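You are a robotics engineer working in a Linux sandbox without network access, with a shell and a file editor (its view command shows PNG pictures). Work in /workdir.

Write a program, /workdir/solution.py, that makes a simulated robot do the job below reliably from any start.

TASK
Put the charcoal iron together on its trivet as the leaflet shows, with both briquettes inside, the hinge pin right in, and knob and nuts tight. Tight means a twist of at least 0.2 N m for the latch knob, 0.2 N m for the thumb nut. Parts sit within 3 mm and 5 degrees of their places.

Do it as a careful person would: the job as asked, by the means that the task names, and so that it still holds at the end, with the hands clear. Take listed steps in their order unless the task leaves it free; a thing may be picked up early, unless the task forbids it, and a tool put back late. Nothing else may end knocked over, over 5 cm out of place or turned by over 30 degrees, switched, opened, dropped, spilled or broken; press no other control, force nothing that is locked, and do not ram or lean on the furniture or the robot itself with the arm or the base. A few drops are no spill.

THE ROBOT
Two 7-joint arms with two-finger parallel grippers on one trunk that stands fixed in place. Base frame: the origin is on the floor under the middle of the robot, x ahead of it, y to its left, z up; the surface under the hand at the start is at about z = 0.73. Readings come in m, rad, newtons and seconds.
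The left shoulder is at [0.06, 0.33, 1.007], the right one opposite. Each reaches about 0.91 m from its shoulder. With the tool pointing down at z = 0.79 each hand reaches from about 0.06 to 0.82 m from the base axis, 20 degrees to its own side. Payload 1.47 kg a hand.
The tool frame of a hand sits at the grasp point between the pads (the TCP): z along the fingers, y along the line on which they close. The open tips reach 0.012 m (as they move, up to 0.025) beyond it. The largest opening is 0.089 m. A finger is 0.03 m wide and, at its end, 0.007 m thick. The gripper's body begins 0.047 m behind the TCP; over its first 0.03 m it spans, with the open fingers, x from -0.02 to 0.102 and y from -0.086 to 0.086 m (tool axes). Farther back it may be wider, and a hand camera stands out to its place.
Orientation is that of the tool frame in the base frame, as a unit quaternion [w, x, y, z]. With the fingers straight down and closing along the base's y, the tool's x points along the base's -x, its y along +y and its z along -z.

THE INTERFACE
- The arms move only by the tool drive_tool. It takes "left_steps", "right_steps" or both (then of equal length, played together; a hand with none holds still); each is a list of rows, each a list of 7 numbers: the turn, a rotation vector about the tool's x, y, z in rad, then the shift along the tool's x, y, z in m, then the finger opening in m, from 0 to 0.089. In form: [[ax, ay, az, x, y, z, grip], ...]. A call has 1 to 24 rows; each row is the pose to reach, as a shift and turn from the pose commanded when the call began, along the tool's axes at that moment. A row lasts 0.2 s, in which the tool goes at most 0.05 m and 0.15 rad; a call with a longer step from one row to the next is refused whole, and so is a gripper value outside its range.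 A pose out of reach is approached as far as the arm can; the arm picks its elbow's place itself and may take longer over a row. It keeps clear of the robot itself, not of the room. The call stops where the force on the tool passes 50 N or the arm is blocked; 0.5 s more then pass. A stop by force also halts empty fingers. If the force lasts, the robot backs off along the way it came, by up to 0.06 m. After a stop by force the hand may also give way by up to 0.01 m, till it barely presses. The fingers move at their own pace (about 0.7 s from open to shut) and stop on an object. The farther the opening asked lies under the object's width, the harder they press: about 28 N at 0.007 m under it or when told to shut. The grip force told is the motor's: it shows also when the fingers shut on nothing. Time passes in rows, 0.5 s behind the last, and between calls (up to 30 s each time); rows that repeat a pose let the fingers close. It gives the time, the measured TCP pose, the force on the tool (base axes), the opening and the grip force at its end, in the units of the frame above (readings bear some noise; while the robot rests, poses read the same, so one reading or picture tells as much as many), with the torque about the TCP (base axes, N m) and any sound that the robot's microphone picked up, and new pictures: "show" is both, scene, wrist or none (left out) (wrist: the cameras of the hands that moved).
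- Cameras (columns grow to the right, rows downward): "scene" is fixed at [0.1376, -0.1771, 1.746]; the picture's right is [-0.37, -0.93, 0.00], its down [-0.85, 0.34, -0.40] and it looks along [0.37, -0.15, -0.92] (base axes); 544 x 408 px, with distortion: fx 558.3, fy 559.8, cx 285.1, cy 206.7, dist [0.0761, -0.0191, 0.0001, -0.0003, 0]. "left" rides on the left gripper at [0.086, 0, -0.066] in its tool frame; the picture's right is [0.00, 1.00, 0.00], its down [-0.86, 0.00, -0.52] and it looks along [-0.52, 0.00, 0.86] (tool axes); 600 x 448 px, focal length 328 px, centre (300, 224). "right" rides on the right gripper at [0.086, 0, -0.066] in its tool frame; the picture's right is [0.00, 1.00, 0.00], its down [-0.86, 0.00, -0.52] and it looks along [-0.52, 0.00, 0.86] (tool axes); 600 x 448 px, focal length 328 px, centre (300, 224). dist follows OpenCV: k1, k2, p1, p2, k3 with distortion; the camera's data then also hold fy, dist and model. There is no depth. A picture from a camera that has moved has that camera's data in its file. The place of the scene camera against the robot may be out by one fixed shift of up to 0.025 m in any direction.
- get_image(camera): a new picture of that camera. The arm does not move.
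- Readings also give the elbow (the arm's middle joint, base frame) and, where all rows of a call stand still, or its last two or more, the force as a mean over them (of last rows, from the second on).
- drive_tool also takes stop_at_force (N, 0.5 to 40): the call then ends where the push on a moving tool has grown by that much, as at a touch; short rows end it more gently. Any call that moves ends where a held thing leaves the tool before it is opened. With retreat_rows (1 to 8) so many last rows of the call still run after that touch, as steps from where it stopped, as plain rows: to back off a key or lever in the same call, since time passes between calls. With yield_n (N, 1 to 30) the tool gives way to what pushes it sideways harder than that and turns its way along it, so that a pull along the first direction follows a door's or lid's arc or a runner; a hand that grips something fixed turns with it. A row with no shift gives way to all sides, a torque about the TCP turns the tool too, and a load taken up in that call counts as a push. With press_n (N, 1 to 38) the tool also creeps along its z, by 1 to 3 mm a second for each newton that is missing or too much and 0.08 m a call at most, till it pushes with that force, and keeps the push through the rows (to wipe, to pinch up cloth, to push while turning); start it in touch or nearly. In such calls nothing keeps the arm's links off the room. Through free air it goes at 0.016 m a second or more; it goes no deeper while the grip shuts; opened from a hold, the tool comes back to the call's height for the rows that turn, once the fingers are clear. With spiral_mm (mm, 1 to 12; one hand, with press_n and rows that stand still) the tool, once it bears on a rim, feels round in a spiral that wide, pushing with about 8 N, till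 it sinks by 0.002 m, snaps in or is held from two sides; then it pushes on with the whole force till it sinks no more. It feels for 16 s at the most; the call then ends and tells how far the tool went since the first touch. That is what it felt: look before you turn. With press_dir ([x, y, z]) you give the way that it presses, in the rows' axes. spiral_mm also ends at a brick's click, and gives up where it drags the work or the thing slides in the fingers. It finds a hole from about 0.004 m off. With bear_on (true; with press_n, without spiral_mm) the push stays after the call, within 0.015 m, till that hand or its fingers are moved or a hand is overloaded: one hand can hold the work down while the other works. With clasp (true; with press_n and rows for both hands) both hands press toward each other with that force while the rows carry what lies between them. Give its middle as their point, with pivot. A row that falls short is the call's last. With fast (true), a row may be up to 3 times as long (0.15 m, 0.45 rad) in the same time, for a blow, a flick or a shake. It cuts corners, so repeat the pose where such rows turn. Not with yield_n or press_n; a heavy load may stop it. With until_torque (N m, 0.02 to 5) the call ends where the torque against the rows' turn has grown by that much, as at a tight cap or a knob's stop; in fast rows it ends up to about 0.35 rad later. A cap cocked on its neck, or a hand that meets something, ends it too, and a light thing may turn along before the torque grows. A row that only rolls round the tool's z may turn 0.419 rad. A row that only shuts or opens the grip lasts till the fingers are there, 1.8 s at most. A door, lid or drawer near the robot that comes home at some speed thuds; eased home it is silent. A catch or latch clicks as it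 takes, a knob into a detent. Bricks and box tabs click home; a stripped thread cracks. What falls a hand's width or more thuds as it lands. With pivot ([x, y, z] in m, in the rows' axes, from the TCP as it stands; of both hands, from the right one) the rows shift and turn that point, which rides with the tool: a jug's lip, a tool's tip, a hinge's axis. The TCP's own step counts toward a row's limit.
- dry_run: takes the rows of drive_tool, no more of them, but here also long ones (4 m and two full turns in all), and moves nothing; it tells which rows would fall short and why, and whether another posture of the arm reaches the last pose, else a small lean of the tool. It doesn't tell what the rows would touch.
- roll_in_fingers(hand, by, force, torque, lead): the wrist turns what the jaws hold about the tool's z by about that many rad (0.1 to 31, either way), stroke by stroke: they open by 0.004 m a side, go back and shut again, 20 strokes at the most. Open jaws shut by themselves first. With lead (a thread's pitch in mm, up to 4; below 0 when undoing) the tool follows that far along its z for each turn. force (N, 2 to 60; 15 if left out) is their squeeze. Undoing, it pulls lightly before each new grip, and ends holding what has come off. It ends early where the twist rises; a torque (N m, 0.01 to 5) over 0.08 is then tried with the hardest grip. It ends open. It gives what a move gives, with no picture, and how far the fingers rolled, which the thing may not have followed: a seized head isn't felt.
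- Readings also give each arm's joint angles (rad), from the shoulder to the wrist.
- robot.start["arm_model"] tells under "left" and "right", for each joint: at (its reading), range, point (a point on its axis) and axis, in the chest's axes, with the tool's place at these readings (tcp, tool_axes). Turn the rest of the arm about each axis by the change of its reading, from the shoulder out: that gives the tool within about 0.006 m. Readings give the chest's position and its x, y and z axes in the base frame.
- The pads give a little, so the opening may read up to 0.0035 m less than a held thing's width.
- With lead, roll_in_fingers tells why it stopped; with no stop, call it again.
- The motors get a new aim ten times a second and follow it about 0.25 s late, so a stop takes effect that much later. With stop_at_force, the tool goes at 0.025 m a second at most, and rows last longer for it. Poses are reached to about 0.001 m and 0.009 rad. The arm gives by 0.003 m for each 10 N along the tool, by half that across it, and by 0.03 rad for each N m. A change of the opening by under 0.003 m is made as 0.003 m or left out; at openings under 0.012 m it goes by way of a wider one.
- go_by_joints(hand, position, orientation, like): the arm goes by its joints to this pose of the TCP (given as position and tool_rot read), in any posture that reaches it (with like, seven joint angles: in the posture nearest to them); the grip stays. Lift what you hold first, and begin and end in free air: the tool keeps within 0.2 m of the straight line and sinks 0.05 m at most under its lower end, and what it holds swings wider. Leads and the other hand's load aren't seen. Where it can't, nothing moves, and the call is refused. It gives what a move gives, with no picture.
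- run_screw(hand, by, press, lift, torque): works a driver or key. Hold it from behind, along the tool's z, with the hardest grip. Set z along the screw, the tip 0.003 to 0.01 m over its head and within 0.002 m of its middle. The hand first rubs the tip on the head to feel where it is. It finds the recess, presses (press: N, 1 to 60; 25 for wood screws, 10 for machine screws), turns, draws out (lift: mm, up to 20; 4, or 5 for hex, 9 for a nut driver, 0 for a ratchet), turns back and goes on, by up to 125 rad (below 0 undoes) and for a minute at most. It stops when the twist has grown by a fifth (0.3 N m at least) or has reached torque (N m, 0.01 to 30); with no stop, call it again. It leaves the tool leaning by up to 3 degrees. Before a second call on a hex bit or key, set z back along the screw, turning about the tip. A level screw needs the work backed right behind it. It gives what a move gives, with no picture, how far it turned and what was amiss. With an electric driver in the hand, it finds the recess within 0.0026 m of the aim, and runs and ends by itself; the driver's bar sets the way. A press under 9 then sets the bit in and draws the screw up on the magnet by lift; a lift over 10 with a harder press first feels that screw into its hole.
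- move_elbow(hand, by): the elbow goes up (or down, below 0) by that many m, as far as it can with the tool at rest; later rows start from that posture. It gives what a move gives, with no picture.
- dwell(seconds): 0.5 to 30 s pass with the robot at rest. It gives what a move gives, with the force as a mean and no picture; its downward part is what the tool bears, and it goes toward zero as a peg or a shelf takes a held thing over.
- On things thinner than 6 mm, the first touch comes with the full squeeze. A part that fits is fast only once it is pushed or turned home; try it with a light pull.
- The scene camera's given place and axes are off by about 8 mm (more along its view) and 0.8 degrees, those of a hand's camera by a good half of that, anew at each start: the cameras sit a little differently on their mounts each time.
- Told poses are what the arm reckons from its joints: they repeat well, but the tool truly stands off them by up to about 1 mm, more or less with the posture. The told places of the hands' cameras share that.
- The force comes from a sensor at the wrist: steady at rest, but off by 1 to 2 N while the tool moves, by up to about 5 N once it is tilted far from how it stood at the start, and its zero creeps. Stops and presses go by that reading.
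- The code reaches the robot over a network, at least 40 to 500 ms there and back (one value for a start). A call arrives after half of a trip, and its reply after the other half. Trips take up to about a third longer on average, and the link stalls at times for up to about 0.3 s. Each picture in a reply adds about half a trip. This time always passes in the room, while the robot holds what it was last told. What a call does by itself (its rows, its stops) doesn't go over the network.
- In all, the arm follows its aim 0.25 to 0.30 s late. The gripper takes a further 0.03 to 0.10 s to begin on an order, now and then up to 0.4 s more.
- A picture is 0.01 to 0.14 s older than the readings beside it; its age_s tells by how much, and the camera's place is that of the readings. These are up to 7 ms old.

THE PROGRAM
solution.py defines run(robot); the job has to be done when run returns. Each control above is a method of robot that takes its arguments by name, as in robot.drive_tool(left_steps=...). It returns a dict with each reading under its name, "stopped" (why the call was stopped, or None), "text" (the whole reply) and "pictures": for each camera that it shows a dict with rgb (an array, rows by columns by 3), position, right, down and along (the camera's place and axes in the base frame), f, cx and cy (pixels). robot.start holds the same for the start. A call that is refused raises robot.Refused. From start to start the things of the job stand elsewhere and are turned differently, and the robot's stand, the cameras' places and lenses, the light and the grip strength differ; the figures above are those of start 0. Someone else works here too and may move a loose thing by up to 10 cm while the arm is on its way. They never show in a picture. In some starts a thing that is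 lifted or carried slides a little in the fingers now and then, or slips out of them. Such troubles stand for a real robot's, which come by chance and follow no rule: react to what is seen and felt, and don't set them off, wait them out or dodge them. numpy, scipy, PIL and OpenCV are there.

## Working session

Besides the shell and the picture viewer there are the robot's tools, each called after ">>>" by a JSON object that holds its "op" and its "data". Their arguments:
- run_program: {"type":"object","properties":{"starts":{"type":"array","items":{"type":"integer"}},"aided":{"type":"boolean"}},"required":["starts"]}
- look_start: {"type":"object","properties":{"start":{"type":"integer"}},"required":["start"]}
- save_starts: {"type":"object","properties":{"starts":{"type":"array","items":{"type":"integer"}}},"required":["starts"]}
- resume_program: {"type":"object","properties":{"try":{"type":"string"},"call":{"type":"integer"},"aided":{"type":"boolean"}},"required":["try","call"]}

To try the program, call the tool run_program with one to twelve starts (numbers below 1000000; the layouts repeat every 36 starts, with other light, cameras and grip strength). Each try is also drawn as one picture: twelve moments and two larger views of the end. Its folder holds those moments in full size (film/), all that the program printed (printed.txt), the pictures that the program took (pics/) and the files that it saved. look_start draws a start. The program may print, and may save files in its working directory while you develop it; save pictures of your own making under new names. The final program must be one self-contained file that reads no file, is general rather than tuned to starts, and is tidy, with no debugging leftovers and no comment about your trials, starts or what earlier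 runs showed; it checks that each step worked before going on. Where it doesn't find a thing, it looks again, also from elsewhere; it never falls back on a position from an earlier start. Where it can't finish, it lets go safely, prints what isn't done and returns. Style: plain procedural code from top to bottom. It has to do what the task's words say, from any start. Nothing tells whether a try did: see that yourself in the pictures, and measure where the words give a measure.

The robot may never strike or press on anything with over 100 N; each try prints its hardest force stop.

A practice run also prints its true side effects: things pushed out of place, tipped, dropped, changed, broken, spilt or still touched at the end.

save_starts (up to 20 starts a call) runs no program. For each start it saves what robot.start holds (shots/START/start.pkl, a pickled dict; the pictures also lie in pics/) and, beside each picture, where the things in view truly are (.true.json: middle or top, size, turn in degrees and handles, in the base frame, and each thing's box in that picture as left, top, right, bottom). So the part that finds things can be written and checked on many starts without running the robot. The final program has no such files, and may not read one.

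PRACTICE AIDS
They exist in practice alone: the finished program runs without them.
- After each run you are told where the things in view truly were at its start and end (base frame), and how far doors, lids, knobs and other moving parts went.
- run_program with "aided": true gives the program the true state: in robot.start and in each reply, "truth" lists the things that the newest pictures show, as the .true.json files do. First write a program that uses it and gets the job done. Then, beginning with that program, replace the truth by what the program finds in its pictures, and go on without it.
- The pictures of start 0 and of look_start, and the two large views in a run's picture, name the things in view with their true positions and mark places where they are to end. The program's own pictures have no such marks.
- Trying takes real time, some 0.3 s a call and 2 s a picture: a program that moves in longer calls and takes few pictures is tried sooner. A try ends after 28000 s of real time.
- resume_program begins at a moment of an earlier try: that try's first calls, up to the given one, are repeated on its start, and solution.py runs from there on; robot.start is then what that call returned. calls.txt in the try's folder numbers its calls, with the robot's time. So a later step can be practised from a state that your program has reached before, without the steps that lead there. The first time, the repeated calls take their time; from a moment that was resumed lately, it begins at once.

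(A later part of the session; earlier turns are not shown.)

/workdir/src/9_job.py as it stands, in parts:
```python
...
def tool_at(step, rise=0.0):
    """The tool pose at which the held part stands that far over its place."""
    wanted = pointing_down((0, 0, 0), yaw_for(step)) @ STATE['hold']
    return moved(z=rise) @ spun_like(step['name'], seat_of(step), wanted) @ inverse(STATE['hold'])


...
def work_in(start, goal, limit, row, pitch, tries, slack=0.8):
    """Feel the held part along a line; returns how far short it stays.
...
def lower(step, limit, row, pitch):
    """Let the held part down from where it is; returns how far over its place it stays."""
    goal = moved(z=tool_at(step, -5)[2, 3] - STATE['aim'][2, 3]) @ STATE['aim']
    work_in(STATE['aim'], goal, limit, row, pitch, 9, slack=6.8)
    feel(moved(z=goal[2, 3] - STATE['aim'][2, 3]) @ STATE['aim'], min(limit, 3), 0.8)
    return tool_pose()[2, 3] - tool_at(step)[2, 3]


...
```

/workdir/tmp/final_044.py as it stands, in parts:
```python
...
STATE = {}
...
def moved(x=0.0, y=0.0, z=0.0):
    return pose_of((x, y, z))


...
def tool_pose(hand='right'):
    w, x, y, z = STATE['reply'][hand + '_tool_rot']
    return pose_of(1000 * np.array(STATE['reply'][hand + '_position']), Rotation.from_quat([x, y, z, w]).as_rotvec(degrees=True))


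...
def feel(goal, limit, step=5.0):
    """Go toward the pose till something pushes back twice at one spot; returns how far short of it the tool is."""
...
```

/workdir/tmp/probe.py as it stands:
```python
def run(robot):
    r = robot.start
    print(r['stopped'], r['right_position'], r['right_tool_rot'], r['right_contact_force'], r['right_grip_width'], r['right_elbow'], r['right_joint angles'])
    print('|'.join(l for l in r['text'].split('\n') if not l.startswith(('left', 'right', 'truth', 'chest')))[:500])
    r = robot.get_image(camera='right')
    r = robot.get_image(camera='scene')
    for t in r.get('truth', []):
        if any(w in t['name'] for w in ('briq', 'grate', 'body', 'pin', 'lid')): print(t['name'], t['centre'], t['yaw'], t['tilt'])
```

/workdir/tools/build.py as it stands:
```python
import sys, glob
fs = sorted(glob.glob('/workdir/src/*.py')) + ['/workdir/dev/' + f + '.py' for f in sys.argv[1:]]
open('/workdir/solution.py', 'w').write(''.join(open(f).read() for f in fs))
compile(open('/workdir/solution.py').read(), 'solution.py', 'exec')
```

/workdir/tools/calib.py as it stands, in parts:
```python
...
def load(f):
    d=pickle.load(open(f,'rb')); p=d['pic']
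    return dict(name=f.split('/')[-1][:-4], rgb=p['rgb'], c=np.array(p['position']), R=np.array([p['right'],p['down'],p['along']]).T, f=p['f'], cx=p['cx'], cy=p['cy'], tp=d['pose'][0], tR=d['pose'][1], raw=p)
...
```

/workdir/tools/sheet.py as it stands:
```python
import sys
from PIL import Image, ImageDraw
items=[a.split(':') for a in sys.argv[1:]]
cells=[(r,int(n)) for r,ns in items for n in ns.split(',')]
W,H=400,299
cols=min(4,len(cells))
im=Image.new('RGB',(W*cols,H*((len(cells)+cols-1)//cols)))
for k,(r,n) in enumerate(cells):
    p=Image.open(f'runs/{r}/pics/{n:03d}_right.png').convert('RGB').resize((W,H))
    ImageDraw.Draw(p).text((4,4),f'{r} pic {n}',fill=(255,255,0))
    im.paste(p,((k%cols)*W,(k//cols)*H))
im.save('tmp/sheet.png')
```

>>> {"op": "resume_program", "data": {"try": "050_start728", "call": 168, "aided": true}}

```text
start 728: the program ran to its end; ended at 344 s after 2 calls; force stops 1, the hardest at 50 N; side effects: none; picture: runs/062_start728/film.png
truly, at the start (base frame, m): fire grate middle [0.6, -0.112, 0.754], turned 172.0 degrees; charcoal briquette middle [0.353, 0.034, 0.748], turned 13.0 degrees; charcoal briquette middle [0.427, -0.122, 0.748], turned 60.0 degrees; iron lid middle [0.661, -0.355, 0.783], turned -86.0 degrees; hinge pin middle [0.538, -0.57, 0.746], turned -90.0 degrees; handle pillar middle [0.375, -0.325, 0.758], turned 23.0 degrees; handle pillar middle [0.348, -0.518, 0.758], turned 49.0 degrees; wooden handle middle [0.382, -0.599, 0.743], turned -145.0 degrees; latch knob middle [0.48, -0.497, 0.753], turned -102.0 degrees; thumb nut middle [0.463, -0.43, 0.739], turned -98.0 degrees; thumb nut middle [0.403, -0.47, 0.737], turned 176.0 degrees; pressure screw middle [0.555,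 0.065, 0.767], turned -90.0 degrees; wing nut middle [0.485, 0.095, 0.749], turned -90.0 degrees; crank middle [0.372, 0.13, 0.741], turned 0.0 degrees; charcoal iron body middle [0.51, -0.293, 0.791], turned -90.0 degrees; spacer tube middle [0.63, 0.05, 0.764], turned -90.0 degrees
truly, at the end (base frame, m): iron lid middle [0.51, -0.293, 0.866], turned -91.0 degrees; hinge pin middle [0.538, -0.57, 0.746], turned -90.0 degrees; handle pillar middle [0.375, -0.325, 0.758], turned 23.0 degrees; handle pillar middle [0.348, -0.518, 0.758], turned 49.0 degrees; wooden handle middle [0.382, -0.599, 0.743], turned -145.0 degrees; latch knob middle [0.48, -0.497, 0.753], turned -102.0 degrees; thumb nut middle [0.463, -0.43, 0.739], turned -98.0 degrees; thumb nut middle [0.403, -0.47, 0.737], turned 176.0 degrees; charcoal iron body middle [0.51, -0.292, 0.791], turned -91.0 degrees; upper roller middle [0.374, 0.44, 0.759], turned -180.0 degrees; lower roller middle [0.454, 0.426, 0.759], turned -180.0 degrees; wing nut middle [0.485, 0.18, 0.749], turned -90.0 degrees; crank middle [0.372, 0.13, 0.741], turned 0.0 degrees; thick washer middle [0.565, 0.195, 0.749], turned -90.0 degrees
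None [0.5047, -0.5008, 0.8821] [0.001, 0.998, -0.058, -0.002] [0.2, -0.9, 0.0] 0.0335 [0.1132, -0.4499, 1.2739] [-1.539, 0.37, 1.248, 2.126, -0.44, 0.944, 0.072]
time: 343.6|stops so far: 1, the hardest at 50 N
iron lid [0.51, -0.293, 0.866] -91.0 0
hinge pin [0.538, -0.57, 0.746] -90.0 90
charcoal iron body [0.51, -0.292, 0.791] -91.0 0
```

```bash
cd /workdir && cp tmp/final_044.py solution.py
```

```text
(no output)
```

```bash
cd /workdir && cp tmp/probe.py solution.py
```

```text
(no output)
```

>>> {"op": "resume_program", "data": {"try": "050_start728", "call": 164, "aided": true}}

```text
start 728: the program ran to its end; ended at 336 s after 2 calls; force stops 1, the hardest at 50 N; side effects: ci lid is still touched; picture: runs/063_start728/film.png
truly, at the start (base frame, m): fire grate middle [0.6, -0.112, 0.754], turned 172.0 degrees; charcoal briquette middle [0.353, 0.034, 0.748], turned 13.0 degrees; charcoal briquette middle [0.427, -0.122, 0.748], turned 60.0 degrees; iron lid middle [0.661, -0.355, 0.783], turned -86.0 degrees; hinge pin middle [0.538, -0.57, 0.746], turned -90.0 degrees; handle pillar middle [0.375, -0.325, 0.758], turned 23.0 degrees; handle pillar middle [0.348, -0.518, 0.758], turned 49.0 degrees; wooden handle middle [0.382, -0.599, 0.743], turned -145.0 degrees; latch knob middle [0.48, -0.497, 0.753], turned -102.0 degrees; thumb nut middle [0.463, -0.43, 0.739], turned -98.0 degrees; thumb nut middle [0.403, -0.47, 0.737], turned 176.0 degrees; pressure screw middle [0.555, 0.065, 0.767], turned -90.0 degrees; wing nut middle [0.485, 0.095, 0.749], turned -90.0 degrees; crank middle [0.372, 0.13, 0.741], turned 0.0 degrees; charcoal iron body middle [0.51, -0.293, 0.791], turned -90.0 degrees; spacer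 tube middle [0.63, 0.05, 0.764], turned -90.0 degrees
truly, at the end (base frame, m): iron lid middle [0.51, -0.293, 0.866], turned -91.0 degrees; hinge pin middle [0.538, -0.57, 0.746], turned -90.0 degrees; handle pillar middle [0.375, -0.325, 0.758], turned 23.0 degrees; handle pillar middle [0.348, -0.518, 0.758], turned 49.0 degrees; wooden handle middle [0.382, -0.599, 0.743], turned -145.0 degrees; latch knob middle [0.48, -0.497, 0.753], turned -102.0 degrees; thumb nut middle [0.403, -0.47, 0.737], turned 176.0 degrees; charcoal iron body middle [0.51, -0.292, 0.791], turned -91.0 degrees; leaflet middle [0.844, -0.193, 0.863], turned -87.0 degrees; upper roller middle [0.374, 0.44, 0.759], turned -180.0 degrees; pressure screw middle [0.555, 0.065, 0.767], turned -90.0 degrees; spacer tube middle [0.63, 0.05, 0.764], turned -90.0 degrees; lower roller middle [0.454, 0.426, 0.759], turned -180.0 degrees; wing nut middle [0.485, 0.095, 0.749], turned -90.0 degrees; spacer tube middle [0.63, 0.1, 0.764], turned -90.0 degrees; wing nut middle [0.485, 0.18, 0.749], turned -90.0 degrees
stopped in row 4 (right hand): the force on the tool passed its limit at 50 N (the readings are from after the stop); the commanded pose is now the measured one [0.5094, -0.2811, 0.8521] [0.003, -0.705, 0.71, 0.003] [2.1, -0.8, -4.6] 0.0121 [0.1332, -0.1969, 1.2629] [-1.73, -0.473, 1.775, 2.239, 0.618, 0.901, 1.232]
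time: 334.9|stops so far: 1, the hardest at 50 N|stopped in row 4 (right hand): the force on the tool passed its limit at 50 N (the readings are from after the stop); the commanded pose is now the measured one
iron lid [0.51, -0.293, 0.866] -91.0 0
hinge pin [0.538, -0.57, 0.746] -90.0 90
charcoal iron body [0.51, -0.292, 0.791] -91.0 0
```

>>> {"op": "resume_program", "data": {"try": "050_start728", "call": 165, "aided": true}}

```text
start 728: the program ran to its end; ended at 337 s after 2 calls; force stops 1, the hardest at 50 N; side effects: ci lid is still touched; picture: runs/064_start728/film.png
truly, at the start (base frame, m): fire grate middle [0.6, -0.112, 0.754], turned 172.0 degrees; charcoal briquette middle [0.353, 0.034, 0.748], turned 13.0 degrees; charcoal briquette middle [0.427, -0.122, 0.748], turned 60.0 degrees; iron lid middle [0.661, -0.355, 0.783], turned -86.0 degrees; hinge pin middle [0.538, -0.57, 0.746], turned -90.0 degrees; handle pillar middle [0.375, -0.325, 0.758], turned 23.0 degrees; handle pillar middle [0.348, -0.518, 0.758], turned 49.0 degrees; wooden handle middle [0.382, -0.599, 0.743], turned -145.0 degrees; latch knob middle [0.48, -0.497, 0.753], turned -102.0 degrees; thumb nut middle [0.463, -0.43, 0.739], turned -98.0 degrees; thumb nut middle [0.403, -0.47, 0.737], turned 176.0 degrees; pressure screw middle [0.555, 0.065, 0.767], turned -90.0 degrees; wing nut middle [0.485, 0.095, 0.749], turned -90.0 degrees; crank middle [0.372, 0.13, 0.741], turned 0.0 degrees; charcoal iron body middle [0.51, -0.293, 0.791], turned -90.0 degrees; spacer tube middle [0.63, 0.05, 0.764], turned -90.0 degrees
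truly, at the end (base frame, m): iron lid middle [0.51, -0.293, 0.866], turned -91.0 degrees; hinge pin middle [0.538, -0.57, 0.746], turned -90.0 degrees; handle pillar middle [0.375, -0.325, 0.758], turned 23.0 degrees; handle pillar middle [0.348, -0.518, 0.758], turned 49.0 degrees; wooden handle middle [0.382, -0.599, 0.743], turned -145.0 degrees; latch knob middle [0.48, -0.497, 0.753], turned -102.0 degrees; thumb nut middle [0.403, -0.47, 0.737], turned 176.0 degrees; charcoal iron body middle [0.51, -0.292, 0.791], turned -91.0 degrees; leaflet middle [0.844, -0.193, 0.863], turned -87.0 degrees; upper roller middle [0.374, 0.44, 0.759], turned -180.0 degrees; pressure screw middle [0.555, 0.065, 0.767], turned -90.0 degrees; spacer tube middle [0.63, 0.05, 0.764], turned -90.0 degrees; lower roller middle [0.454, 0.426, 0.759], turned -180.0 degrees; wing nut middle [0.485, 0.095, 0.749], turned -90.0 degrees; spacer tube middle [0.63, 0.1, 0.764], turned -90.0 degrees; wing nut middle [0.485, 0.18, 0.749], turned -90.0 degrees
stopped in row 3 (right hand): the force on the tool changed by as much as was asked; the commanded pose now lies on the row's line, as far along as the tool got [0.5095, -0.2812, 0.8516] [0.003, -0.705, 0.71, 0.004] [1.1, -1.1, -5.4] 0.0121 [0.1342, -0.1969, 1.2629] [-1.733, -0.475, 1.778, 2.238, 0.62, 0.901, 1.23]
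time: 336.3|stops so far: 1, the hardest at 50 N|stopped in row 3 (right hand): the force on the tool changed by as much as was asked; the commanded pose now lies on the row's line, as far along as the tool got
iron lid [0.51, -0.293, 0.866] -91.0 0
hinge pin [0.538, -0.57, 0.746] -90.0 90
charcoal iron body [0.51, -0.292, 0.791] -91.0 0
```

```bash
cd /workdir && cp tmp/final_044.py solution.py
```

```text
(no output)
```

```bash
cd /workdir && cat > solution.py <<'E'
def run(robot):
    r = robot.start
    for k in range(40):
        rows = [[0, 0, 0, 0, 0, 0.00078 * j, 0] for j in (1, 2, 3, 4, 5, 6, 7, 7)]
        r = robot.drive_tool(right_steps=rows, stop_at_force=2.5)
        hard = 'limit' in (r['stopped'] or '')
        if hard or k < 4 or k % 10 == 9:
            print(k, (r['stopped'] or '')[8:16], 'HARD' * hard, r['right_position'], r['right_contact_force'], r['right_ft_torque'])
        if k % 3 == 2:
            r = robot.drive_tool(right_steps=[[0, 0, 0, 0, 0, -0.002, 0]] * 2)
    for cam in ('right', 'scene'):
        for t in robot.get_image(camera=cam).get('truth', []):
            if any(w in t['name'] for w in ('briq',)): print(t['name'], t['centre'], t['yaw'])
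E
```

```text
(no output)
```

>>> {"op": "resume_program", "data": {"try": "050_start728", "call": 163, "aided": true}}

```text
start 728: the program ran to its end; ended at 408 s after 55 calls; force stops 0; side effects: ci lid is still touched; picture: runs/065_start728/film.png
truly, at the start (base frame, m): fire grate middle [0.6, -0.112, 0.754], turned 172.0 degrees; charcoal briquette middle [0.353, 0.034, 0.748], turned 13.0 degrees; charcoal briquette middle [0.427, -0.122, 0.748], turned 60.0 degrees; iron lid middle [0.661, -0.355, 0.783], turned -86.0 degrees; hinge pin middle [0.538, -0.57, 0.746], turned -90.0 degrees; handle pillar middle [0.375, -0.325, 0.758], turned 23.0 degrees; handle pillar middle [0.348, -0.518, 0.758], turned 49.0 degrees; wooden handle middle [0.382, -0.599, 0.743], turned -145.0 degrees; latch knob middle [0.48, -0.497, 0.753], turned -102.0 degrees; thumb nut middle [0.463, -0.43, 0.739], turned -98.0 degrees; thumb nut middle [0.403, -0.47, 0.737], turned 176.0 degrees; pressure screw middle [0.555, 0.065, 0.767], turned -90.0 degrees; wing nut middle [0.485, 0.095, 0.749], turned -90.0 degrees; crank middle [0.372, 0.13, 0.741], turned 0.0 degrees; charcoal iron body middle [0.51, -0.293, 0.791], turned -90.0 degrees; spacer tube middle [0.63, 0.05, 0.764], turned -90.0 degrees
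truly, at the end (base frame, m): iron lid middle [0.51, -0.293, 0.866], turned -91.0 degrees; hinge pin middle [0.538, -0.57, 0.746], turned -90.0 degrees; handle pillar middle [0.375, -0.325, 0.758], turned 23.0 degrees; handle pillar middle [0.348, -0.518, 0.758], turned 49.0 degrees; wooden handle middle [0.382, -0.599, 0.743], turned -145.0 degrees; latch knob middle [0.48, -0.497, 0.753], turned -102.0 degrees; thumb nut middle [0.463, -0.43, 0.739], turned -98.0 degrees; thumb nut middle [0.403, -0.47, 0.737], turned 176.0 degrees; charcoal iron body middle [0.51, -0.293, 0.791], turned -90.0 degrees; leaflet middle [0.844, -0.193, 0.863], turned -87.0 degrees; upper roller middle [0.374, 0.44, 0.759], turned -180.0 degrees; pressure screw middle [0.555, 0.065, 0.767], turned -90.0 degrees; spacer tube middle [0.63, 0.05, 0.764], turned -90.0 degrees; lower roller middle [0.454, 0.426, 0.759], turned -180.0 degrees; wing nut middle [0.485, 0.095, 0.749], turned -90.0 degrees; spacer tube middle [0.63, 0.1, 0.764], turned -90.0 degrees
0 in row 4  [0.5096, -0.2812, 0.8516] [0.1, -1.0, -5.4] [0.08, 0.04, -0.01]
1 in row 4  [0.5096, -0.2813, 0.8516] [0.0, -0.9, -5.6] [0.08, 0.03, -0.01]
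2 in row 4  [0.5096, -0.2814, 0.8515] [-0.1, -0.9, -5.2] [0.08, 0.01, -0.01]
3 in row 5  [0.5099, -0.2808, 0.8513] [0.1, -1.3, -5.9] [0.17, 0.01, 0.0]
9 in row 6  [0.5094, -0.2811, 0.8515] [0.6, -1.3, -5.7] [0.15, 0.03, 0.03]
19 in row 3  [0.5098, -0.2808, 0.8512] [0.0, -1.2, -5.4] [0.12, 0.03, -0.02]
29 in row 3  [0.51, -0.281, 0.8512] [0.1, -1.3, -6.1] [0.18, 0.01, 0.0]
39 in row 5  [0.5098, -0.2815, 0.8511] [0.0, -1.0, -6.2] [0.14, -0.01, 0.01]
```

```bash
cd /workdir && cp tmp/final_044.py solution.py; grep -l "passed its limit" runs/*/moves.txt | wc -l; grep -h "passed its limit" runs/*/moves.txt | awk '{print $3}' | sort | uniq -c | sort -rn | head; echo lid pushes; cat runs/*/moves.txt | grep -c "close_lid/lower"
```

```text
6
      4 _awk/_turn_over/travel
      3 confirm/feel/move
      1 fetch/pick_up/pick_up/set_grip
lid pushes
577
```

```bash
cd /workdir && python3 - <<'E'
import json,glob,os
fs=sorted(glob.glob('runs/050_start726/pics/*_right.json'),key=lambda f:int(os.path.basename(f).split('_')[0]))
out=[]
for f in fs:
    n=int(os.path.basename(f).split('_')[0]); p=json.load(open(f))['position']
    if n>480 and (p[2]<1.03): out.append(f'{n}:{p[0]*1000:.0f},{p[1]*1000:.0f},{p[2]*1000:.0f}')
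print(' '.join(out))
E
sed -n 768,884p solution.py; sed -n 1116,1132p solution.py
```

```text
484:541,-524,850 488:552,-182,1025 490:456,-127,1025 494:504,-154,1019 583:322,-491,941 586:378,-502,927 588:385,-507,877 593:392,-512,857 639:328,-514,887 642:329,-560,851 714:346,21,960 717:378,21,916 763:546,26,958 766:623,57,909 842:837,-358,936 859:318,-395,953 877:659,-139,893 921:563,-38,960 924:618,-48,918 933:741,-240,960 936:685,-224,923 938:680,-185,893 943:677,-154,891 958:445,10,937 961:486,-14,912 963:487,-14,863 968:487,-16,842 971:456,-226,1020 973:551,-281,1020 976:505,-253,1016
    """Let the large things hide from the views what lies behind them."""
    large = [(SHAPES[thing['name']], thing['pose']) for thing in known() if thing['name'] in ('body', 'lid')]
    return [dict(view, blockers=view['blockers'] + large) for view in views]


def count_as_lost(thing, reason):
    """Give the part up for now, and trust finds at its place less from now on."""
    thing['lost'] = True
    STATE['doubted'].append((thing['name'], middle_of(thing['name'], thing['pose'])))
    raise Setback(reason)


def outline_of(points):
    return cv2.convexHull(np.float32(points[:, :2]))


def astray(point):
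    """How far a point lies outside the area over which the parts were spread; below 0 inside it."""
    return -cv2.pointPolygonTest(STATE['area'], tuple(point[:2]), True)


def credit(thing):
    """A find's score, less for each time that its place has proved wrong and for lying far outside."""
    middle = middle_of(thing['name'], thing['pose'])
    doubts = sum(name == thing['name'] and length(spot - middle) < 15 for name, spot in STATE['doubted'])
    return thing['score'] * 0.8 ** (doubts + (astray(middle) > 50))


def adopt(found, least):
    """Add the best of the things found to those known, as far as they are lacking and there is room for them."""
    for thing in sorted(found, key=credit, reverse=True):
        if lacking(thing['name']) and credit(thing) > least * STATE['clarity'] and not any(overlap(thing, other) for other in known()):
            lost = [other for other in STATE['things'] if other.get('lost') and other['name'] == thing['name']]
            if lost:
                stayed = length(points_of(thing).mean(axis=0) - points_of(lost[0]).mean(axis=0)) < 8
                lost[0].update(thing, lost=False, upset=True, tried=lost[0].get('tried', []) if stayed else [])
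            else:
                STATE['things'].append(thing)


def finds(views, volumes, names, any_way, floors=None):
    """Candidates for the lacking things of these kinds, standing upright or lying in any way, on the table or on other floors."""
    taken = [] if floors else [points_of(thing)[:, :2] for thing in known() if thing['name'] not in ('board', 'trivet')]
    return [thing for name in names if lacking(name) for tilt in [(0, 0, 0)] + KINDS[name][2] * any_way
            for thing in candidates(name, block_views(views), volumes, tilt, floors or floors_for(name), taken)]


def check_loose(views):
    for thing in known():
        showing = [view for view in views if shows(view, thing['name'], thing['pose'])]
        if thing['name'] in GRIPS and not thing.get('placed') and len(showing) > 2:
            pose, score = refined(thing['name'], thing['pose'], block_views(showing))
            thing.update(dict(lost=True) if score < 0.55 * thing['score'] else dict(pose=pose))


def find_anywhere(views):
    """Search the table and then the tops of things till the lacking parts are found for sure; returns all finds."""
    found, searches = [], [(WORKSPACE, (), False, None), (WORKSPACE, STATE['first views'], True, None), (WORKSPACE, (), True, None)]
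    covered = ('body', 'grate') if any(thing['name'] == 'lid' and thing.get('placed') for thing in known()) else ()
    for thing in known():
        if thing['name'] in PERCHES and thing['name'] not in covered:
            spots = points_of(thing)[:, :2]
            floors = [thing['pose'][2, 3] + rise for rise in PERCHES[thing['name']]]
            searches.append(((spots.min(axis=0) - 50, spots.max(axis=0) + 50), (), True, floors))
    for corners, earlier, any_way, floors in searches:
        if any(map(lacking, GRIPS)):
            found += finds(views, edge_volumes(views, *corners, earlier), GRIPS, any_way, floors)
            adopt(found, SURE)
    return found


def end_for_end(name, pose):
    return pose @ moved(z=2 * GRIPS[name]['at'][2]) @ turned(x=180)


def ways_of_lying(thing, views):
    """Fits of a part on its spot, tilted and turned in every way and also end for end; the best comes first."""
    def ranked(found):
        found = [other for other in found if length(middle_of(name, other['pose']) - spot) < 20
                 and not any(overlap(other, third) for third in known() if third is not thing and third['name'] != 'board')]
        return sorted(found, key=lambda other: -evidence(name, other['pose'], views))

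    name, spot, lowest = thing['name'], middle_of(thing['name'], thing['pose']), points_of(thing)[:, 2].min()
    volumes = [dict(volume, eyes=np.array([eye_of(view) - spot for view in views]))
               for volume in edge_volumes(views, spot[:2] - radius_of(name) - 14, spot[:2] + radius_of(name) + 14)]
    floors = floors_for(name) + ([lowest] if lowest > STATE['table'] + 14 else [])
    found = ranked([other for tilt in [(0, 0, 0)] + KINDS[name][2]
                    for other in candidates(name, views, volumes, tilt, floors, sectors=8 if radius_of(name) < 50 else 3)])
    flipped = [refined(name, end_for_end(name, other['pose']), views) for other in found[:3] if name in ('nut', 'knob')]
    return ranked(found[:1] + [dict(name=name, pose=pose, score=score) for pose, score in flipped])


def table_side(volume, beyond):
    """The y of the table's right edge: the first long line along x past the things on it."""
    lines = -volume_level(volume, STATE['table'])[0][100:-100, 100:-100].mean(axis=1)
    ys = volume['low'][1] + volume['cell'] * np.arange(len(lines))
    peaks = (lines > np.roll(lines, 1)) & (lines >= np.roll(lines, -1)) & (lines > 0.6 * lines[ys < beyond].max()) & (ys < beyond)
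    return ys[peaks].max()


def find_body(views):
    STATE['table colour'] = np.median(np.vstack([view['rgb'][:280:4, ::4].reshape(-1, 3) for view in views]), axis=0)
    floors = STATE['table'] + TRIVET_TOP + np.arange(-16, 17, 8)
    adopt(candidates('body', views, edge_volumes(views, *WORKSPACE), (0, 0, 0), floors), LIKELY)


def take_stock(views):
    """Learn the table and what lies on it round the iron's body."""
    body = thing_named('body')
    STATE.update(table=body['pose'][2, 3] - TRIVET_TOP, clarity=min(body['score'], 1.0))
    STATE['things'].append(dict(name='trivet', pose=body['pose']))
    volumes = edge_volumes(views, *WORKSPACE)
    for names, least in ((list(KINDS)[:5], SURE), (['lid', 'pin'], LIKELY), (GRIPS, SURE)):
        adopt(finds(views, volumes, names, False), least)
    STATE['area'] = outline_of(np.vstack([points_of(thing) for thing in known()]))
    adopt(finds(views, volumes, GRIPS, True), SURE)
    STATE['side'] = table_side(volumes[0], min(points_of(thing)[:, 1].mean() for thing in known()) - 8)


def search():
    """Look for the lacking parts round where they were last, then over the whole table from two other grids, content with ever less."""
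    x, y, _ = middle_of('body', thing_named('body')['pose'])
    grids = [(x + np.array([-120, -10, 110]) + dx, y + np.array([-220, -70, 80, 230]) + dy, least)
             for dx, dy, least in ((0, 0, LIKELY), (-45, 70, POSSIBLE))]
    for thing in [thing for thing in STATE['things'] if thing.get('lost')][:1]:
        grids.insert(0, (thing['pose'][0, 3] + np.array([-100, 10]), thing['pose'][1, 3] + np.array([-80, 0, 80]), SURE))
    views, found = [], []
    for xs, ys, least in grids:
        views = views[-6:] + scan(fitted_into(xs, 350, x + 130), fitted_into(ys, STATE['side'] + 110, y + 300))
        check_loose(views)
        found += find_anywhere(views)
        adopt(found, least)
        if not any(map(lacking, GRIPS)):
            return
```

```bash
cd /workdir && python3 tools/sheet.py 050_start726:588,593,639,642,714,717,766,842,859,877,924,936,938,943,958,963
```

```text
(no output)
```

View /workdir/tmp/sheet.png

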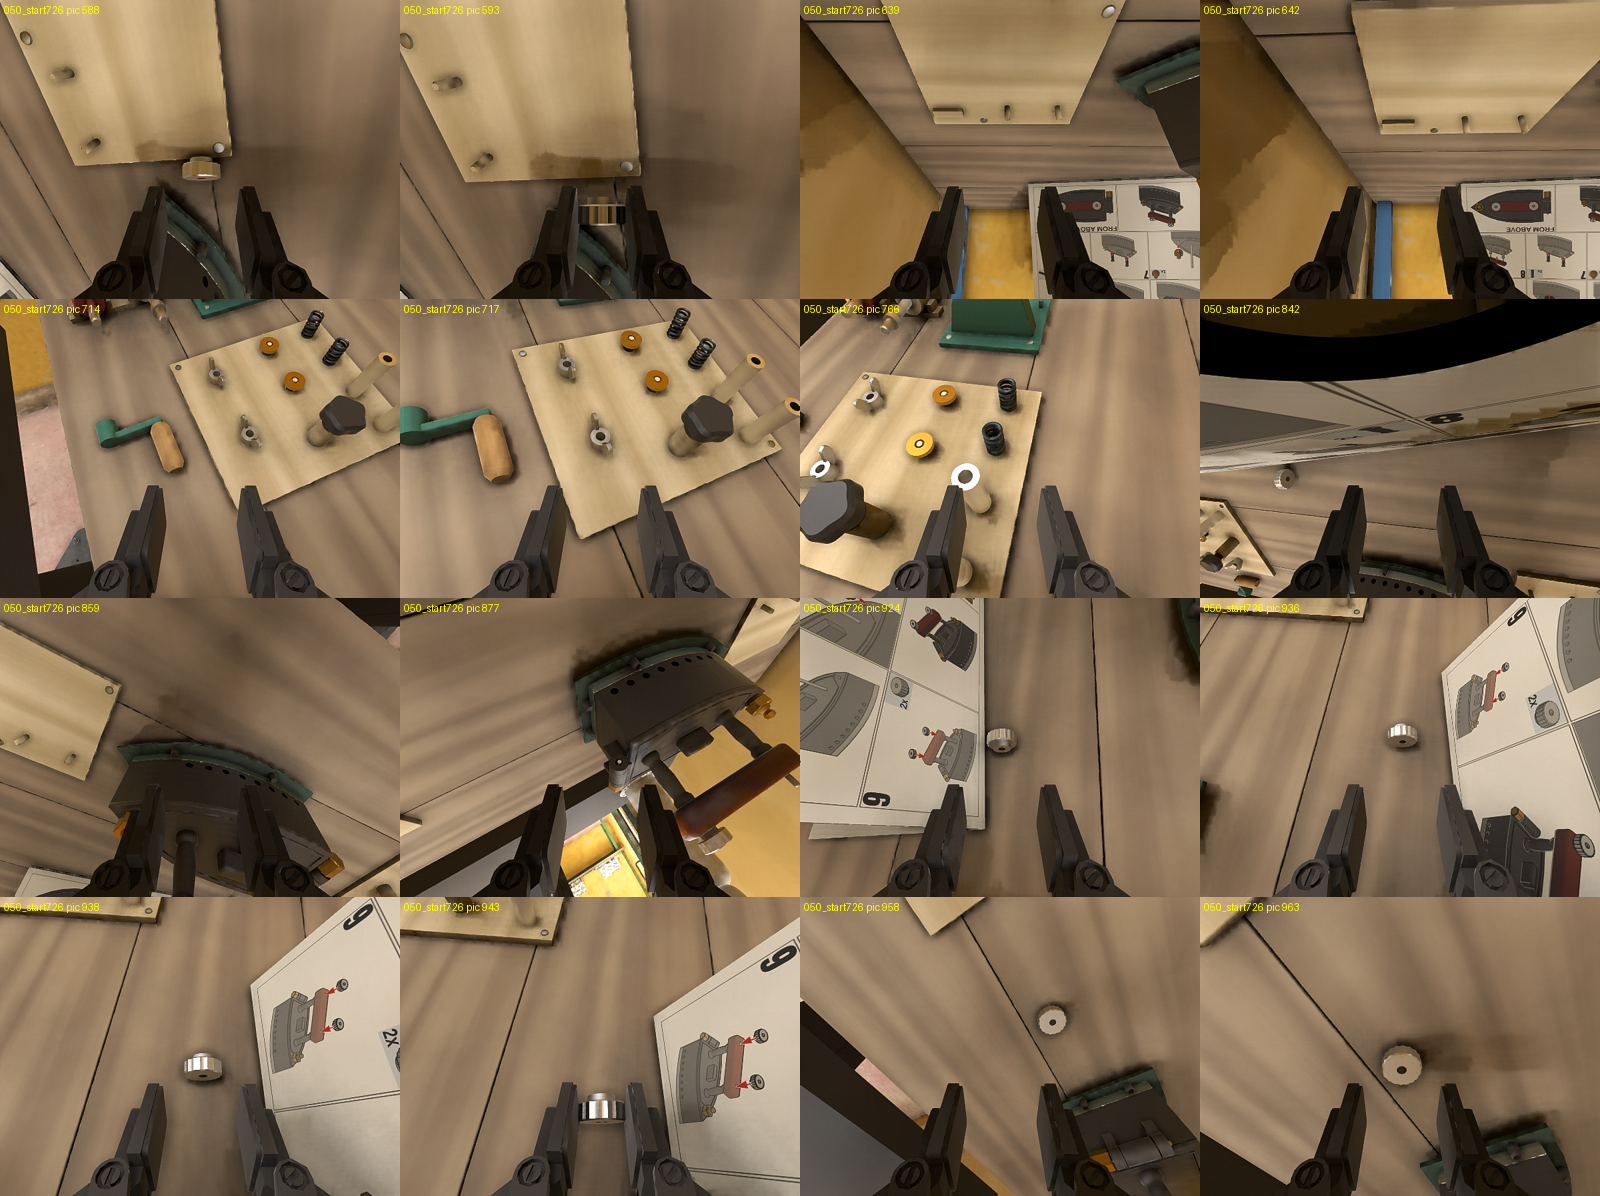

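```bash
cd /workdir && python3 - <<'E'
p='src/9_job.py'; s=open(p).read()
old='''    """Let the held part down from where it is; returns how far over its place it stays."""
    goal = moved(z=tool_at(step, -5)[2, 3] - STATE['aim'][2, 3]) @ STATE['aim']
    work_in(STATE['aim'], goal, limit, row, pitch, 9, slack=6.8)
    feel(moved(z=goal[2, 3] - STATE['aim'][2, 3]) @ STATE['aim'], min(limit, 3), 0.8)
    return tool_pose()[2, 3] - tool_at(step)[2, 3]
'''
new='''    """Let the held part down from where it is, with no second push once it is seated; returns how far over its place it stays."""
    seated = tool_at(step)[2, 3]
    work_in(STATE['aim'], moved(z=seated - 5 - STATE['aim'][2, 3]) @ STATE['aim'], limit, row, pitch, 9, slack=6.8)
    if tool_pose()[2, 3] > seated + 0.8:
        feel(moved(z=seated - 5 - STATE['aim'][2, 3]) @ STATE['aim'], min(limit, 3), 0.8)
    return tool_pose()[2, 3] - seated
'''
assert s.count(old)==1
open(p,'w').write(s.replace(old,new))
E
sed -n '/^def seat_of/,/^def sight_iron/p' src/9_job.py; python3 tools/build.py && diff tmp/final_044.py solution.py; cp solution.py tmp/final_066.py; md5sum solution.py
```

```text
def seat_of(step):
    return thing_named(step['base'])['pose'] @ step['seat']


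def yaw_for(step):
    return heading(thing_named(step['base'])['pose'][:3, 0]) + step['yaw']


def tool_at(step, rise=0.0):
    """The tool pose at which the held part stands that far over its place."""
    wanted = pointing_down((0, 0, 0), yaw_for(step)) @ STATE['hold']
    return moved(z=rise) @ spun_like(step['name'], seat_of(step), wanted) @ inverse(STATE['hold'])


def sight_iron(name, views):
1570,1574c1570,1575
<     """Let the held part down from where it is; returns how far over its place it stays."""
<     goal = moved(z=tool_at(step, -5)[2, 3] - STATE['aim'][2, 3]) @ STATE['aim']
<     work_in(STATE['aim'], goal, limit, row, pitch, 9, slack=6.8)
<     feel(moved(z=goal[2, 3] - STATE['aim'][2, 3]) @ STATE['aim'], min(limit, 3), 0.8)
<     return tool_pose()[2, 3] - tool_at(step)[2, 3]
---
>     """Let the held part down from where it is, with no second push once it is seated; returns how far over its place it stays."""
>     seated = tool_at(step)[2, 3]
>     work_in(STATE['aim'], moved(z=seated - 5 - STATE['aim'][2, 3]) @ STATE['aim'], limit, row, pitch, 9, slack=6.8)
>     if tool_pose()[2, 3] > seated + 0.8:
>         feel(moved(z=seated - 5 - STATE['aim'][2, 3]) @ STATE['aim'], min(limit, 3), 0.8)
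>     return tool_pose()[2, 3] - seated
5d003bc505049ffd226ba9e7fe31a8fb  solution.py
```

>>> {"op": "run_program", "data": {"starts": [732,733,734,735,736,737], "aided": false}}

```text
start 732: the program ran to its end; ended at 1351 s after 661 calls; force stops 0; side effects: none; picture: runs/066_start732/film.png
truly, at the start (base frame, m): fire grate middle [0.583, -0.122, 0.754], turned 83.0 degrees; charcoal briquette middle [0.478, -0.14, 0.748], turned 81.0 degrees; charcoal briquette middle [0.443, -0.072, 0.748], turned 76.0 degrees; iron lid middle [0.713, -0.324, 0.783], turned -91.0 degrees; hinge pin middle [0.588, -0.62, 0.746], turned -90.0 degrees; handle pillar middle [0.699, -0.488, 0.758], turned -18.0 degrees; handle pillar middle [0.48, -0.441, 0.758], turned 23.0 degrees; wooden handle middle [0.398, -0.556, 0.743], turned 94.0 degrees; latch knob middle [0.566, -0.554, 0.753], turned -101.0 degrees; thumb nut middle [0.566, -0.496, 0.745], turned 59.0 degrees; thumb nut middle [0.516, -0.552, 0.745], turned -81.0 degrees; pressure screw middle [0.605, 0.015, 0.767], turned -90.0 degrees; wing nut middle [0.535, 0.045, 0.749], turned -90.0 degrees; crank middle [0.422, 0.08, 0.741], turned 0.0 degrees; wing nut middle [0.535, 0.13, 0.749], turned -90.0 degrees; thick washer middle [0.615, 0.085, 0.749], turned -90.0 degrees
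truly, at the end (base frame, m): fire grate middle [0.56, -0.336, 0.783], turned -91.0 degrees; charcoal briquette middle [0.559, -0.368, 0.788], turned -31.0 degrees; charcoal briquette middle [0.56, -0.287, 0.788], turned 30.0 degrees; iron lid middle [0.56, -0.343, 0.866], turned -91.0 degrees; hinge pin middle [0.552, -0.244, 0.822], turned -91.0 degrees; handle pillar middle [0.561, -0.281, 0.852], turned -85.0 degrees; handle pillar middle [0.56, -0.38, 0.852], turned 42.0 degrees; wooden handle middle [0.561, -0.33, 0.893], turned 89.0 degrees; latch knob middle [0.559, -0.426, 0.839], turned 169.0 degrees; thumb nut middle [0.56, -0.281, 0.913], turned 178.0 degrees; thumb nut middle [0.559, -0.381, 0.913], turned -3.0 degrees; charcoal iron body middle [0.56, -0.343, 0.791], turned -90.0 degrees; upper roller middle [0.424, 0.39, 0.759], turned -180.0 degrees; lower roller middle [0.504, 0.376, 0.759], turned -180.0 degrees; leaflet middle [0.903, -0.303, 0.863], turned -93.0 degrees
grate: it isn't where it was
lid: it slipped out of the fingers
done

start 733: the program ran to its end; ended at 1241 s after 674 calls; force stops 0; side effects: none; picture: runs/066_start733/film.png
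truly, at the start (base frame, m): fire grate middle [0.616, -0.039, 0.754], turned -81.0 degrees; charcoal briquette middle [0.416, 0.015, 0.748], turned 102.0 degrees; charcoal briquette middle [0.41, -0.088, 0.748], turned 101.0 degrees; iron lid middle [0.683, -0.264, 0.783], turned -96.0 degrees; hinge pin middle [0.587, -0.52, 0.746], turned -90.0 degrees; handle pillar middle [0.702, -0.482, 0.758], turned -108.0 degrees; handle pillar middle [0.435, -0.452, 0.758], turned 137.0 degrees; wooden handle middle [0.452, -0.21, 0.743], turned 62.0 degrees; latch knob middle [0.41, -0.579, 0.745], turned -156.0 degrees; thumb nut middle [0.56, -0.384, 0.745], turned -179.0 degrees; thumb nut middle [0.525, -0.451, 0.745], turned -52.0 degrees; pressure screw middle [0.605, 0.115, 0.767], turned -90.0 degrees; charcoal iron body middle [0.56, -0.243, 0.791], turned -90.0 degrees; crank middle [0.422, 0.18, 0.741], turned 0.0 degrees; wing nut middle [0.535, 0.145, 0.749], turned -90.0 degrees
truly, at the end (base frame, m): fire grate middle [0.56, -0.236, 0.783], turned -90.0 degrees; charcoal briquette middle [0.559, -0.269, 0.788], turned 30.0 degrees; charcoal briquette middle [0.559, -0.187, 0.788], turned 30.0 degrees; iron lid middle [0.559, -0.243, 0.866], turned -90.0 degrees; hinge pin middle [0.552, -0.144, 0.822], turned -90.0 degrees; handle pillar middle [0.559, -0.28, 0.852], turned 178.0 degrees; handle pillar middle [0.56, -0.181, 0.852], turned 158.0 degrees; wooden handle middle [0.56, -0.23, 0.893], turned -91.0 degrees; latch knob middle [0.559, -0.326, 0.839], turned 51.0 degrees; thumb nut middle [0.559, -0.28, 0.913], turned -96.0 degrees; thumb nut middle [0.559, -0.18, 0.913], turned -8.0 degrees; charcoal iron body middle [0.559, -0.243, 0.791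], turned -90.0 degrees; lower roller middle [0.504, 0.475, 0.759], turned 180.0 degrees; crank middle [0.422, 0.18, 0.741], turned 0.0 degrees; wing nut middle [0.535, 0.23, 0.749], turned -90.0 degrees; leaflet middle [0.916, -0.126, 0.863], turned -93.0 degrees
nut: the hand met something
nut: the hand met something
done

start 734: the program ran to its end; ended at 1302 s after 716 calls; force stops 0; side effects: none; picture: runs/066_start734/film.png
truly, at the start (base frame, m): fire grate middle [0.529, -0.087, 0.754], turned -165.0 degrees; charcoal briquette middle [0.358, -0.018, 0.748], turned 61.0 degrees; charcoal briquette middle [0.332, -0.113, 0.748], turned 152.0 degrees; iron lid middle [0.582, -0.289, 0.783], turned -91.0 degrees; hinge pin middle [0.488, -0.57, 0.746], turned -90.0 degrees; handle pillar middle [0.285, -0.39, 0.758], turned 41.0 degrees; handle pillar middle [0.342, -0.541, 0.758], turned -3.0 degrees; wooden handle middle [0.535, -0.625, 0.743], turned -9.0 degrees; latch knob middle [0.421, -0.495, 0.753], turned -112.0 degrees; thumb nut middle [0.438, -0.443, 0.745], turned 1.0 degrees; thumb nut middle [0.572, -0.461, 0.737], turned 110.0 degrees; pressure screw middle [0.505, 0.065, 0.767], turned -90.0 degrees; spacer tube middle [0.58, 0.05, 0.764], turned -90.0 degrees; wing nut middle [0.435, 0.095, 0.749], turned -90.0 degrees; spacer tube middle [0.58, 0.1, 0.764], turned -90.0 degrees; thick washer middle [0.515, 0.135, 0.749], turned -90.0 degrees
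truly, at the end (base frame, m): fire grate middle [0.46, -0.283, 0.783], turned -90.0 degrees; charcoal briquette middle [0.46, -0.235, 0.788], turned 30.0 degrees; iron lid middle [0.46, -0.292, 0.866], turned -91.0 degrees; hinge pin middle [0.453, -0.193, 0.822], turned -91.0 degrees; handle pillar middle [0.461, -0.228, 0.852], turned 67.0 degrees; handle pillar middle [0.46, -0.329, 0.852], turned 23.0 degrees; wooden handle middle [0.46, -0.278, 0.893], turned 89.0 degrees; latch knob middle [0.459, -0.375, 0.839], turned -132.0 degrees; thumb nut middle [0.459, -0.329, 0.913], turned 1.0 degrees; thumb nut middle [0.461, -0.229, 0.913], turned -122.0 degrees; charcoal iron body middle [0.46, -0.292, 0.791], turned -90.0 degrees; upper roller middle [0.324, 0.44, 0.759], turned -180.0 degrees; lower roller middle [0.404, 0.426, 0.759], turned -180.0 degrees; wing nut middle [0.435, 0.18, 0.749], turned -90.0 degrees; thick washer middle [0.515, 0.195, 0.749], turned -90.0 degrees; leaflet middle [0.791, -0.151, 0.863], turned -93.0 degrees
handle: the hand met something
handle: it doesn't come down on its place
done

start 735: the program ran to its end; ended at 1137 s after 605 calls; force stops 0; side effects: none; picture: runs/066_start735/film.png
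truly, at the start (base frame, m): fire grate middle [0.432, -0.037, 0.754], turned 93.0 degrees; charcoal briquette middle [0.282, 0.036, 0.748], turned -77.0 degrees; charcoal briquette middle [0.254, -0.158, 0.748], turned 160.0 degrees; iron lid middle [0.54, -0.243, 0.783], turned -90.0 degrees; hinge pin middle [0.437, -0.52, 0.746], turned -90.0 degrees; handle pillar middle [0.583, -0.385, 0.758], turned 44.0 degrees; handle pillar middle [0.307, -0.5, 0.758], turned 103.0 degrees; wooden handle middle [0.271, -0.29, 0.743], turned 66.0 degrees; latch knob middle [0.368, -0.501, 0.753], turned -136.0 degrees; thumb nut middle [0.548, -0.461, 0.737], turned 85.0 degrees; thumb nut middle [0.417, -0.465, 0.745], turned -83.0 degrees; pressure screw middle [0.455, 0.115, 0.767], turned -90.0 degrees; spacer tube middle [0.53, 0.1, 0.764], turned -90.0 degrees; spacer tube middle [0.53, 0.15, 0.764], turned -90.0 degrees; wing nut middle [0.385, 0.145, 0.749], turned -90.0 degrees; thick washer middle [0.465, 0.185, 0.749], turned -90.0 degrees
truly, at the end (base frame, m): fire grate middle [0.409, -0.236, 0.783], turned -90.0 degrees; iron lid middle [0.41, -0.243, 0.866], turned -91.0 degrees; hinge pin middle [0.402, -0.144, 0.822], turned -90.0 degrees; handle pillar middle [0.409, -0.28, 0.852], turned -50.0 degrees; handle pillar middle [0.411, -0.181, 0.852], turned 118.0 degrees; wooden handle middle [0.411, -0.231, 0.893], turned -91.0 degrees; latch knob middle [0.409, -0.326, 0.839], turned 170.0 degrees; thumb nut middle [0.41, -0.18, 0.913], turned 61.0 degrees; thumb nut middle [0.409, -0.28, 0.913], turned -25.0 degrees; charcoal iron body middle [0.41, -0.243, 0.791], turned -90.0 degrees; wing nut middle [0.385, 0.23, 0.749], turned -90.0 degrees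; thick washer middle [0.465, 0.245, 0.749], turned -90.0 degrees; crank middle [0.272, 0.18, 0.741], turned 0.0 degrees; coil spring middle [0.53, 0.25, 0.753], turned -90.0 degrees; thick washer middle [0.465, 0.185, 0.749], turned -90.0 degrees; pressure screw middle [0.455, 0.115, 0.767], turned -90.0 degrees
done

start 736: the program ran to its end; ended at 1626 s after 787 calls; force stops 0; side effects: none; picture: runs/066_start736/film.png
truly, at the start (base frame, m): fire grate middle [0.43, -0.136, 0.754], turned -90.0 degrees; charcoal briquette middle [0.276, -0.067, 0.748], turned -66.0 degrees; charcoal briquette middle [0.262, -0.233, 0.748], turned -112.0 degrees; iron lid middle [0.555, -0.385, 0.783], turned -93.0 degrees; hinge pin middle [0.438, -0.62, 0.746], turned -90.0 degrees; handle pillar middle [0.533, -0.224, 0.758], turned -20.0 degrees; handle pillar middle [0.649, -0.459, 0.758], turned 22.0 degrees; wooden handle middle [0.281, -0.452, 0.743], turned 113.0 degrees; latch knob middle [0.363, -0.672, 0.741], turned -149.0 degrees; thumb nut middle [0.397, -0.556, 0.745], turned -172.0 degrees; thumb nut middle [0.5, -0.556, 0.737], turned 35.0 degrees; pressure screw middle [0.455, 0.015, 0.767], turned -90.0 degrees; spacer tube middle [0.53, 0.0, 0.764], turned -90.0 degrees; spacer tube middle [0.53, 0.05, 0.764], turned -90.0 degrees; wing nut middle [0.385, 0.045, 0.749], turned -90.0 degrees; thick washer middle [0.465, 0.085, 0.749], turned -90.0 degrees
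truly, at the end (base frame, m): fire grate middle [0.41, -0.335, 0.783], turned -90.0 degrees; iron lid middle [0.409, -0.342, 0.866], turned -90.0 degrees; hinge pin middle [0.402, -0.244, 0.822], turned -90.0 degrees; handle pillar middle [0.41, -0.38, 0.852], turned 37.0 degrees; handle pillar middle [0.41, -0.28, 0.852], turned -68.0 degrees; wooden handle middle [0.41, -0.33, 0.893], turned 90.0 degrees; latch knob middle [0.409, -0.426, 0.839], turned 35.0 degrees; thumb nut middle [0.409, -0.38, 0.913], turned -122.0 degrees; thumb nut middle [0.41, -0.28, 0.913], turned 87.0 degrees; charcoal iron body middle [0.41, -0.342, 0.791], turned -90.0 degrees; wing nut middle [0.385, 0.13, 0.749], turned -90.0 degrees; thick washer middle [0.465, 0.145, 0.749], turned -90.0 degrees; coil spring middle [0.53, 0.15, 0.753], turned -90.0 degrees; leaflet middle [0.76, -0.167, 0.863], turned -88.0 degrees
knob: it slipped out of the fingers
nut: it isn't where it was
done

start 737: the program ran to its end; ended at 1521 s after 787 calls; force stops 0; side effects: none; picture: runs/066_start737/film.png
truly, at the start (base frame, m): fire grate middle [0.593, -0.001, 0.754], turned 165.0 degrees; charcoal briquette middle [0.439, 0.077, 0.748], turned 88.0 degrees; charcoal briquette middle [0.447, -0.134, 0.748], turned -128.0 degrees; iron lid middle [0.69, -0.193, 0.783], turned -90.0 degrees; hinge pin middle [0.587, -0.47, 0.746], turned -90.0 degrees; handle pillar middle [0.701, -0.395, 0.758], turned -96.0 degrees; handle pillar middle [0.673, -0.335, 0.758], turned 32.0 degrees; wooden handle middle [0.423, -0.366, 0.743], turned -101.0 degrees; latch knob middle [0.4, -0.522, 0.745], turned -121.0 degrees; thumb nut middle [0.567, -0.367, 0.745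], turned -122.0 degrees; thumb nut middle [0.481, -0.311, 0.737], turned 9.0 degrees; charcoal iron body middle [0.56, -0.193, 0.791], turned -90.0 degrees; pressure screw middle [0.605, 0.165, 0.767], turned -90.0 degrees; wing nut middle [0.535, 0.195, 0.749], turned -90.0 degrees; crank middle [0.422, 0.23, 0.741], turned 0.0 degrees
truly, at the end (base frame, m): fire grate middle [0.56, -0.186, 0.783], turned -90.0 degrees; charcoal briquette middle [0.559, -0.219, 0.788], turned 30.0 degrees; charcoal briquette middle [0.56, -0.137, 0.788], turned -150.0 degrees; iron lid middle [0.56, -0.193, 0.866], turned -91.0 degrees; hinge pin middle [0.552, -0.094, 0.822], turned -90.0 degrees; handle pillar middle [0.56, -0.23, 0.852], turned 177.0 degrees; handle pillar middle [0.561, -0.13, 0.852], turned -24.0 degrees; wooden handle middle [0.561, -0.18, 0.893], turned 89.0 degrees; latch knob middle [0.559, -0.276, 0.839], turned 108.0 degrees; thumb nut middle [0.56, -0.23, 0.913], turned -50.0 degrees; thumb nut middle [0.561, -0.13, 0.913], turned 72.0 degrees; charcoal iron body middle [0.56, -0.193, 0.791], turned -90.0 degrees; crank middle [0.422, 0.23, 0.741], turned 0.0 degrees; leaflet middle [0.9, -0.162, 0.863], turned -95.0 degrees; wing nut middle [0.535, 0.28, 0.749], turned -90.0 degrees; wing nut middle [0.535, 0.195, 0.749], turned -90.0 degrees
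grate: it isn't where it was
done
```

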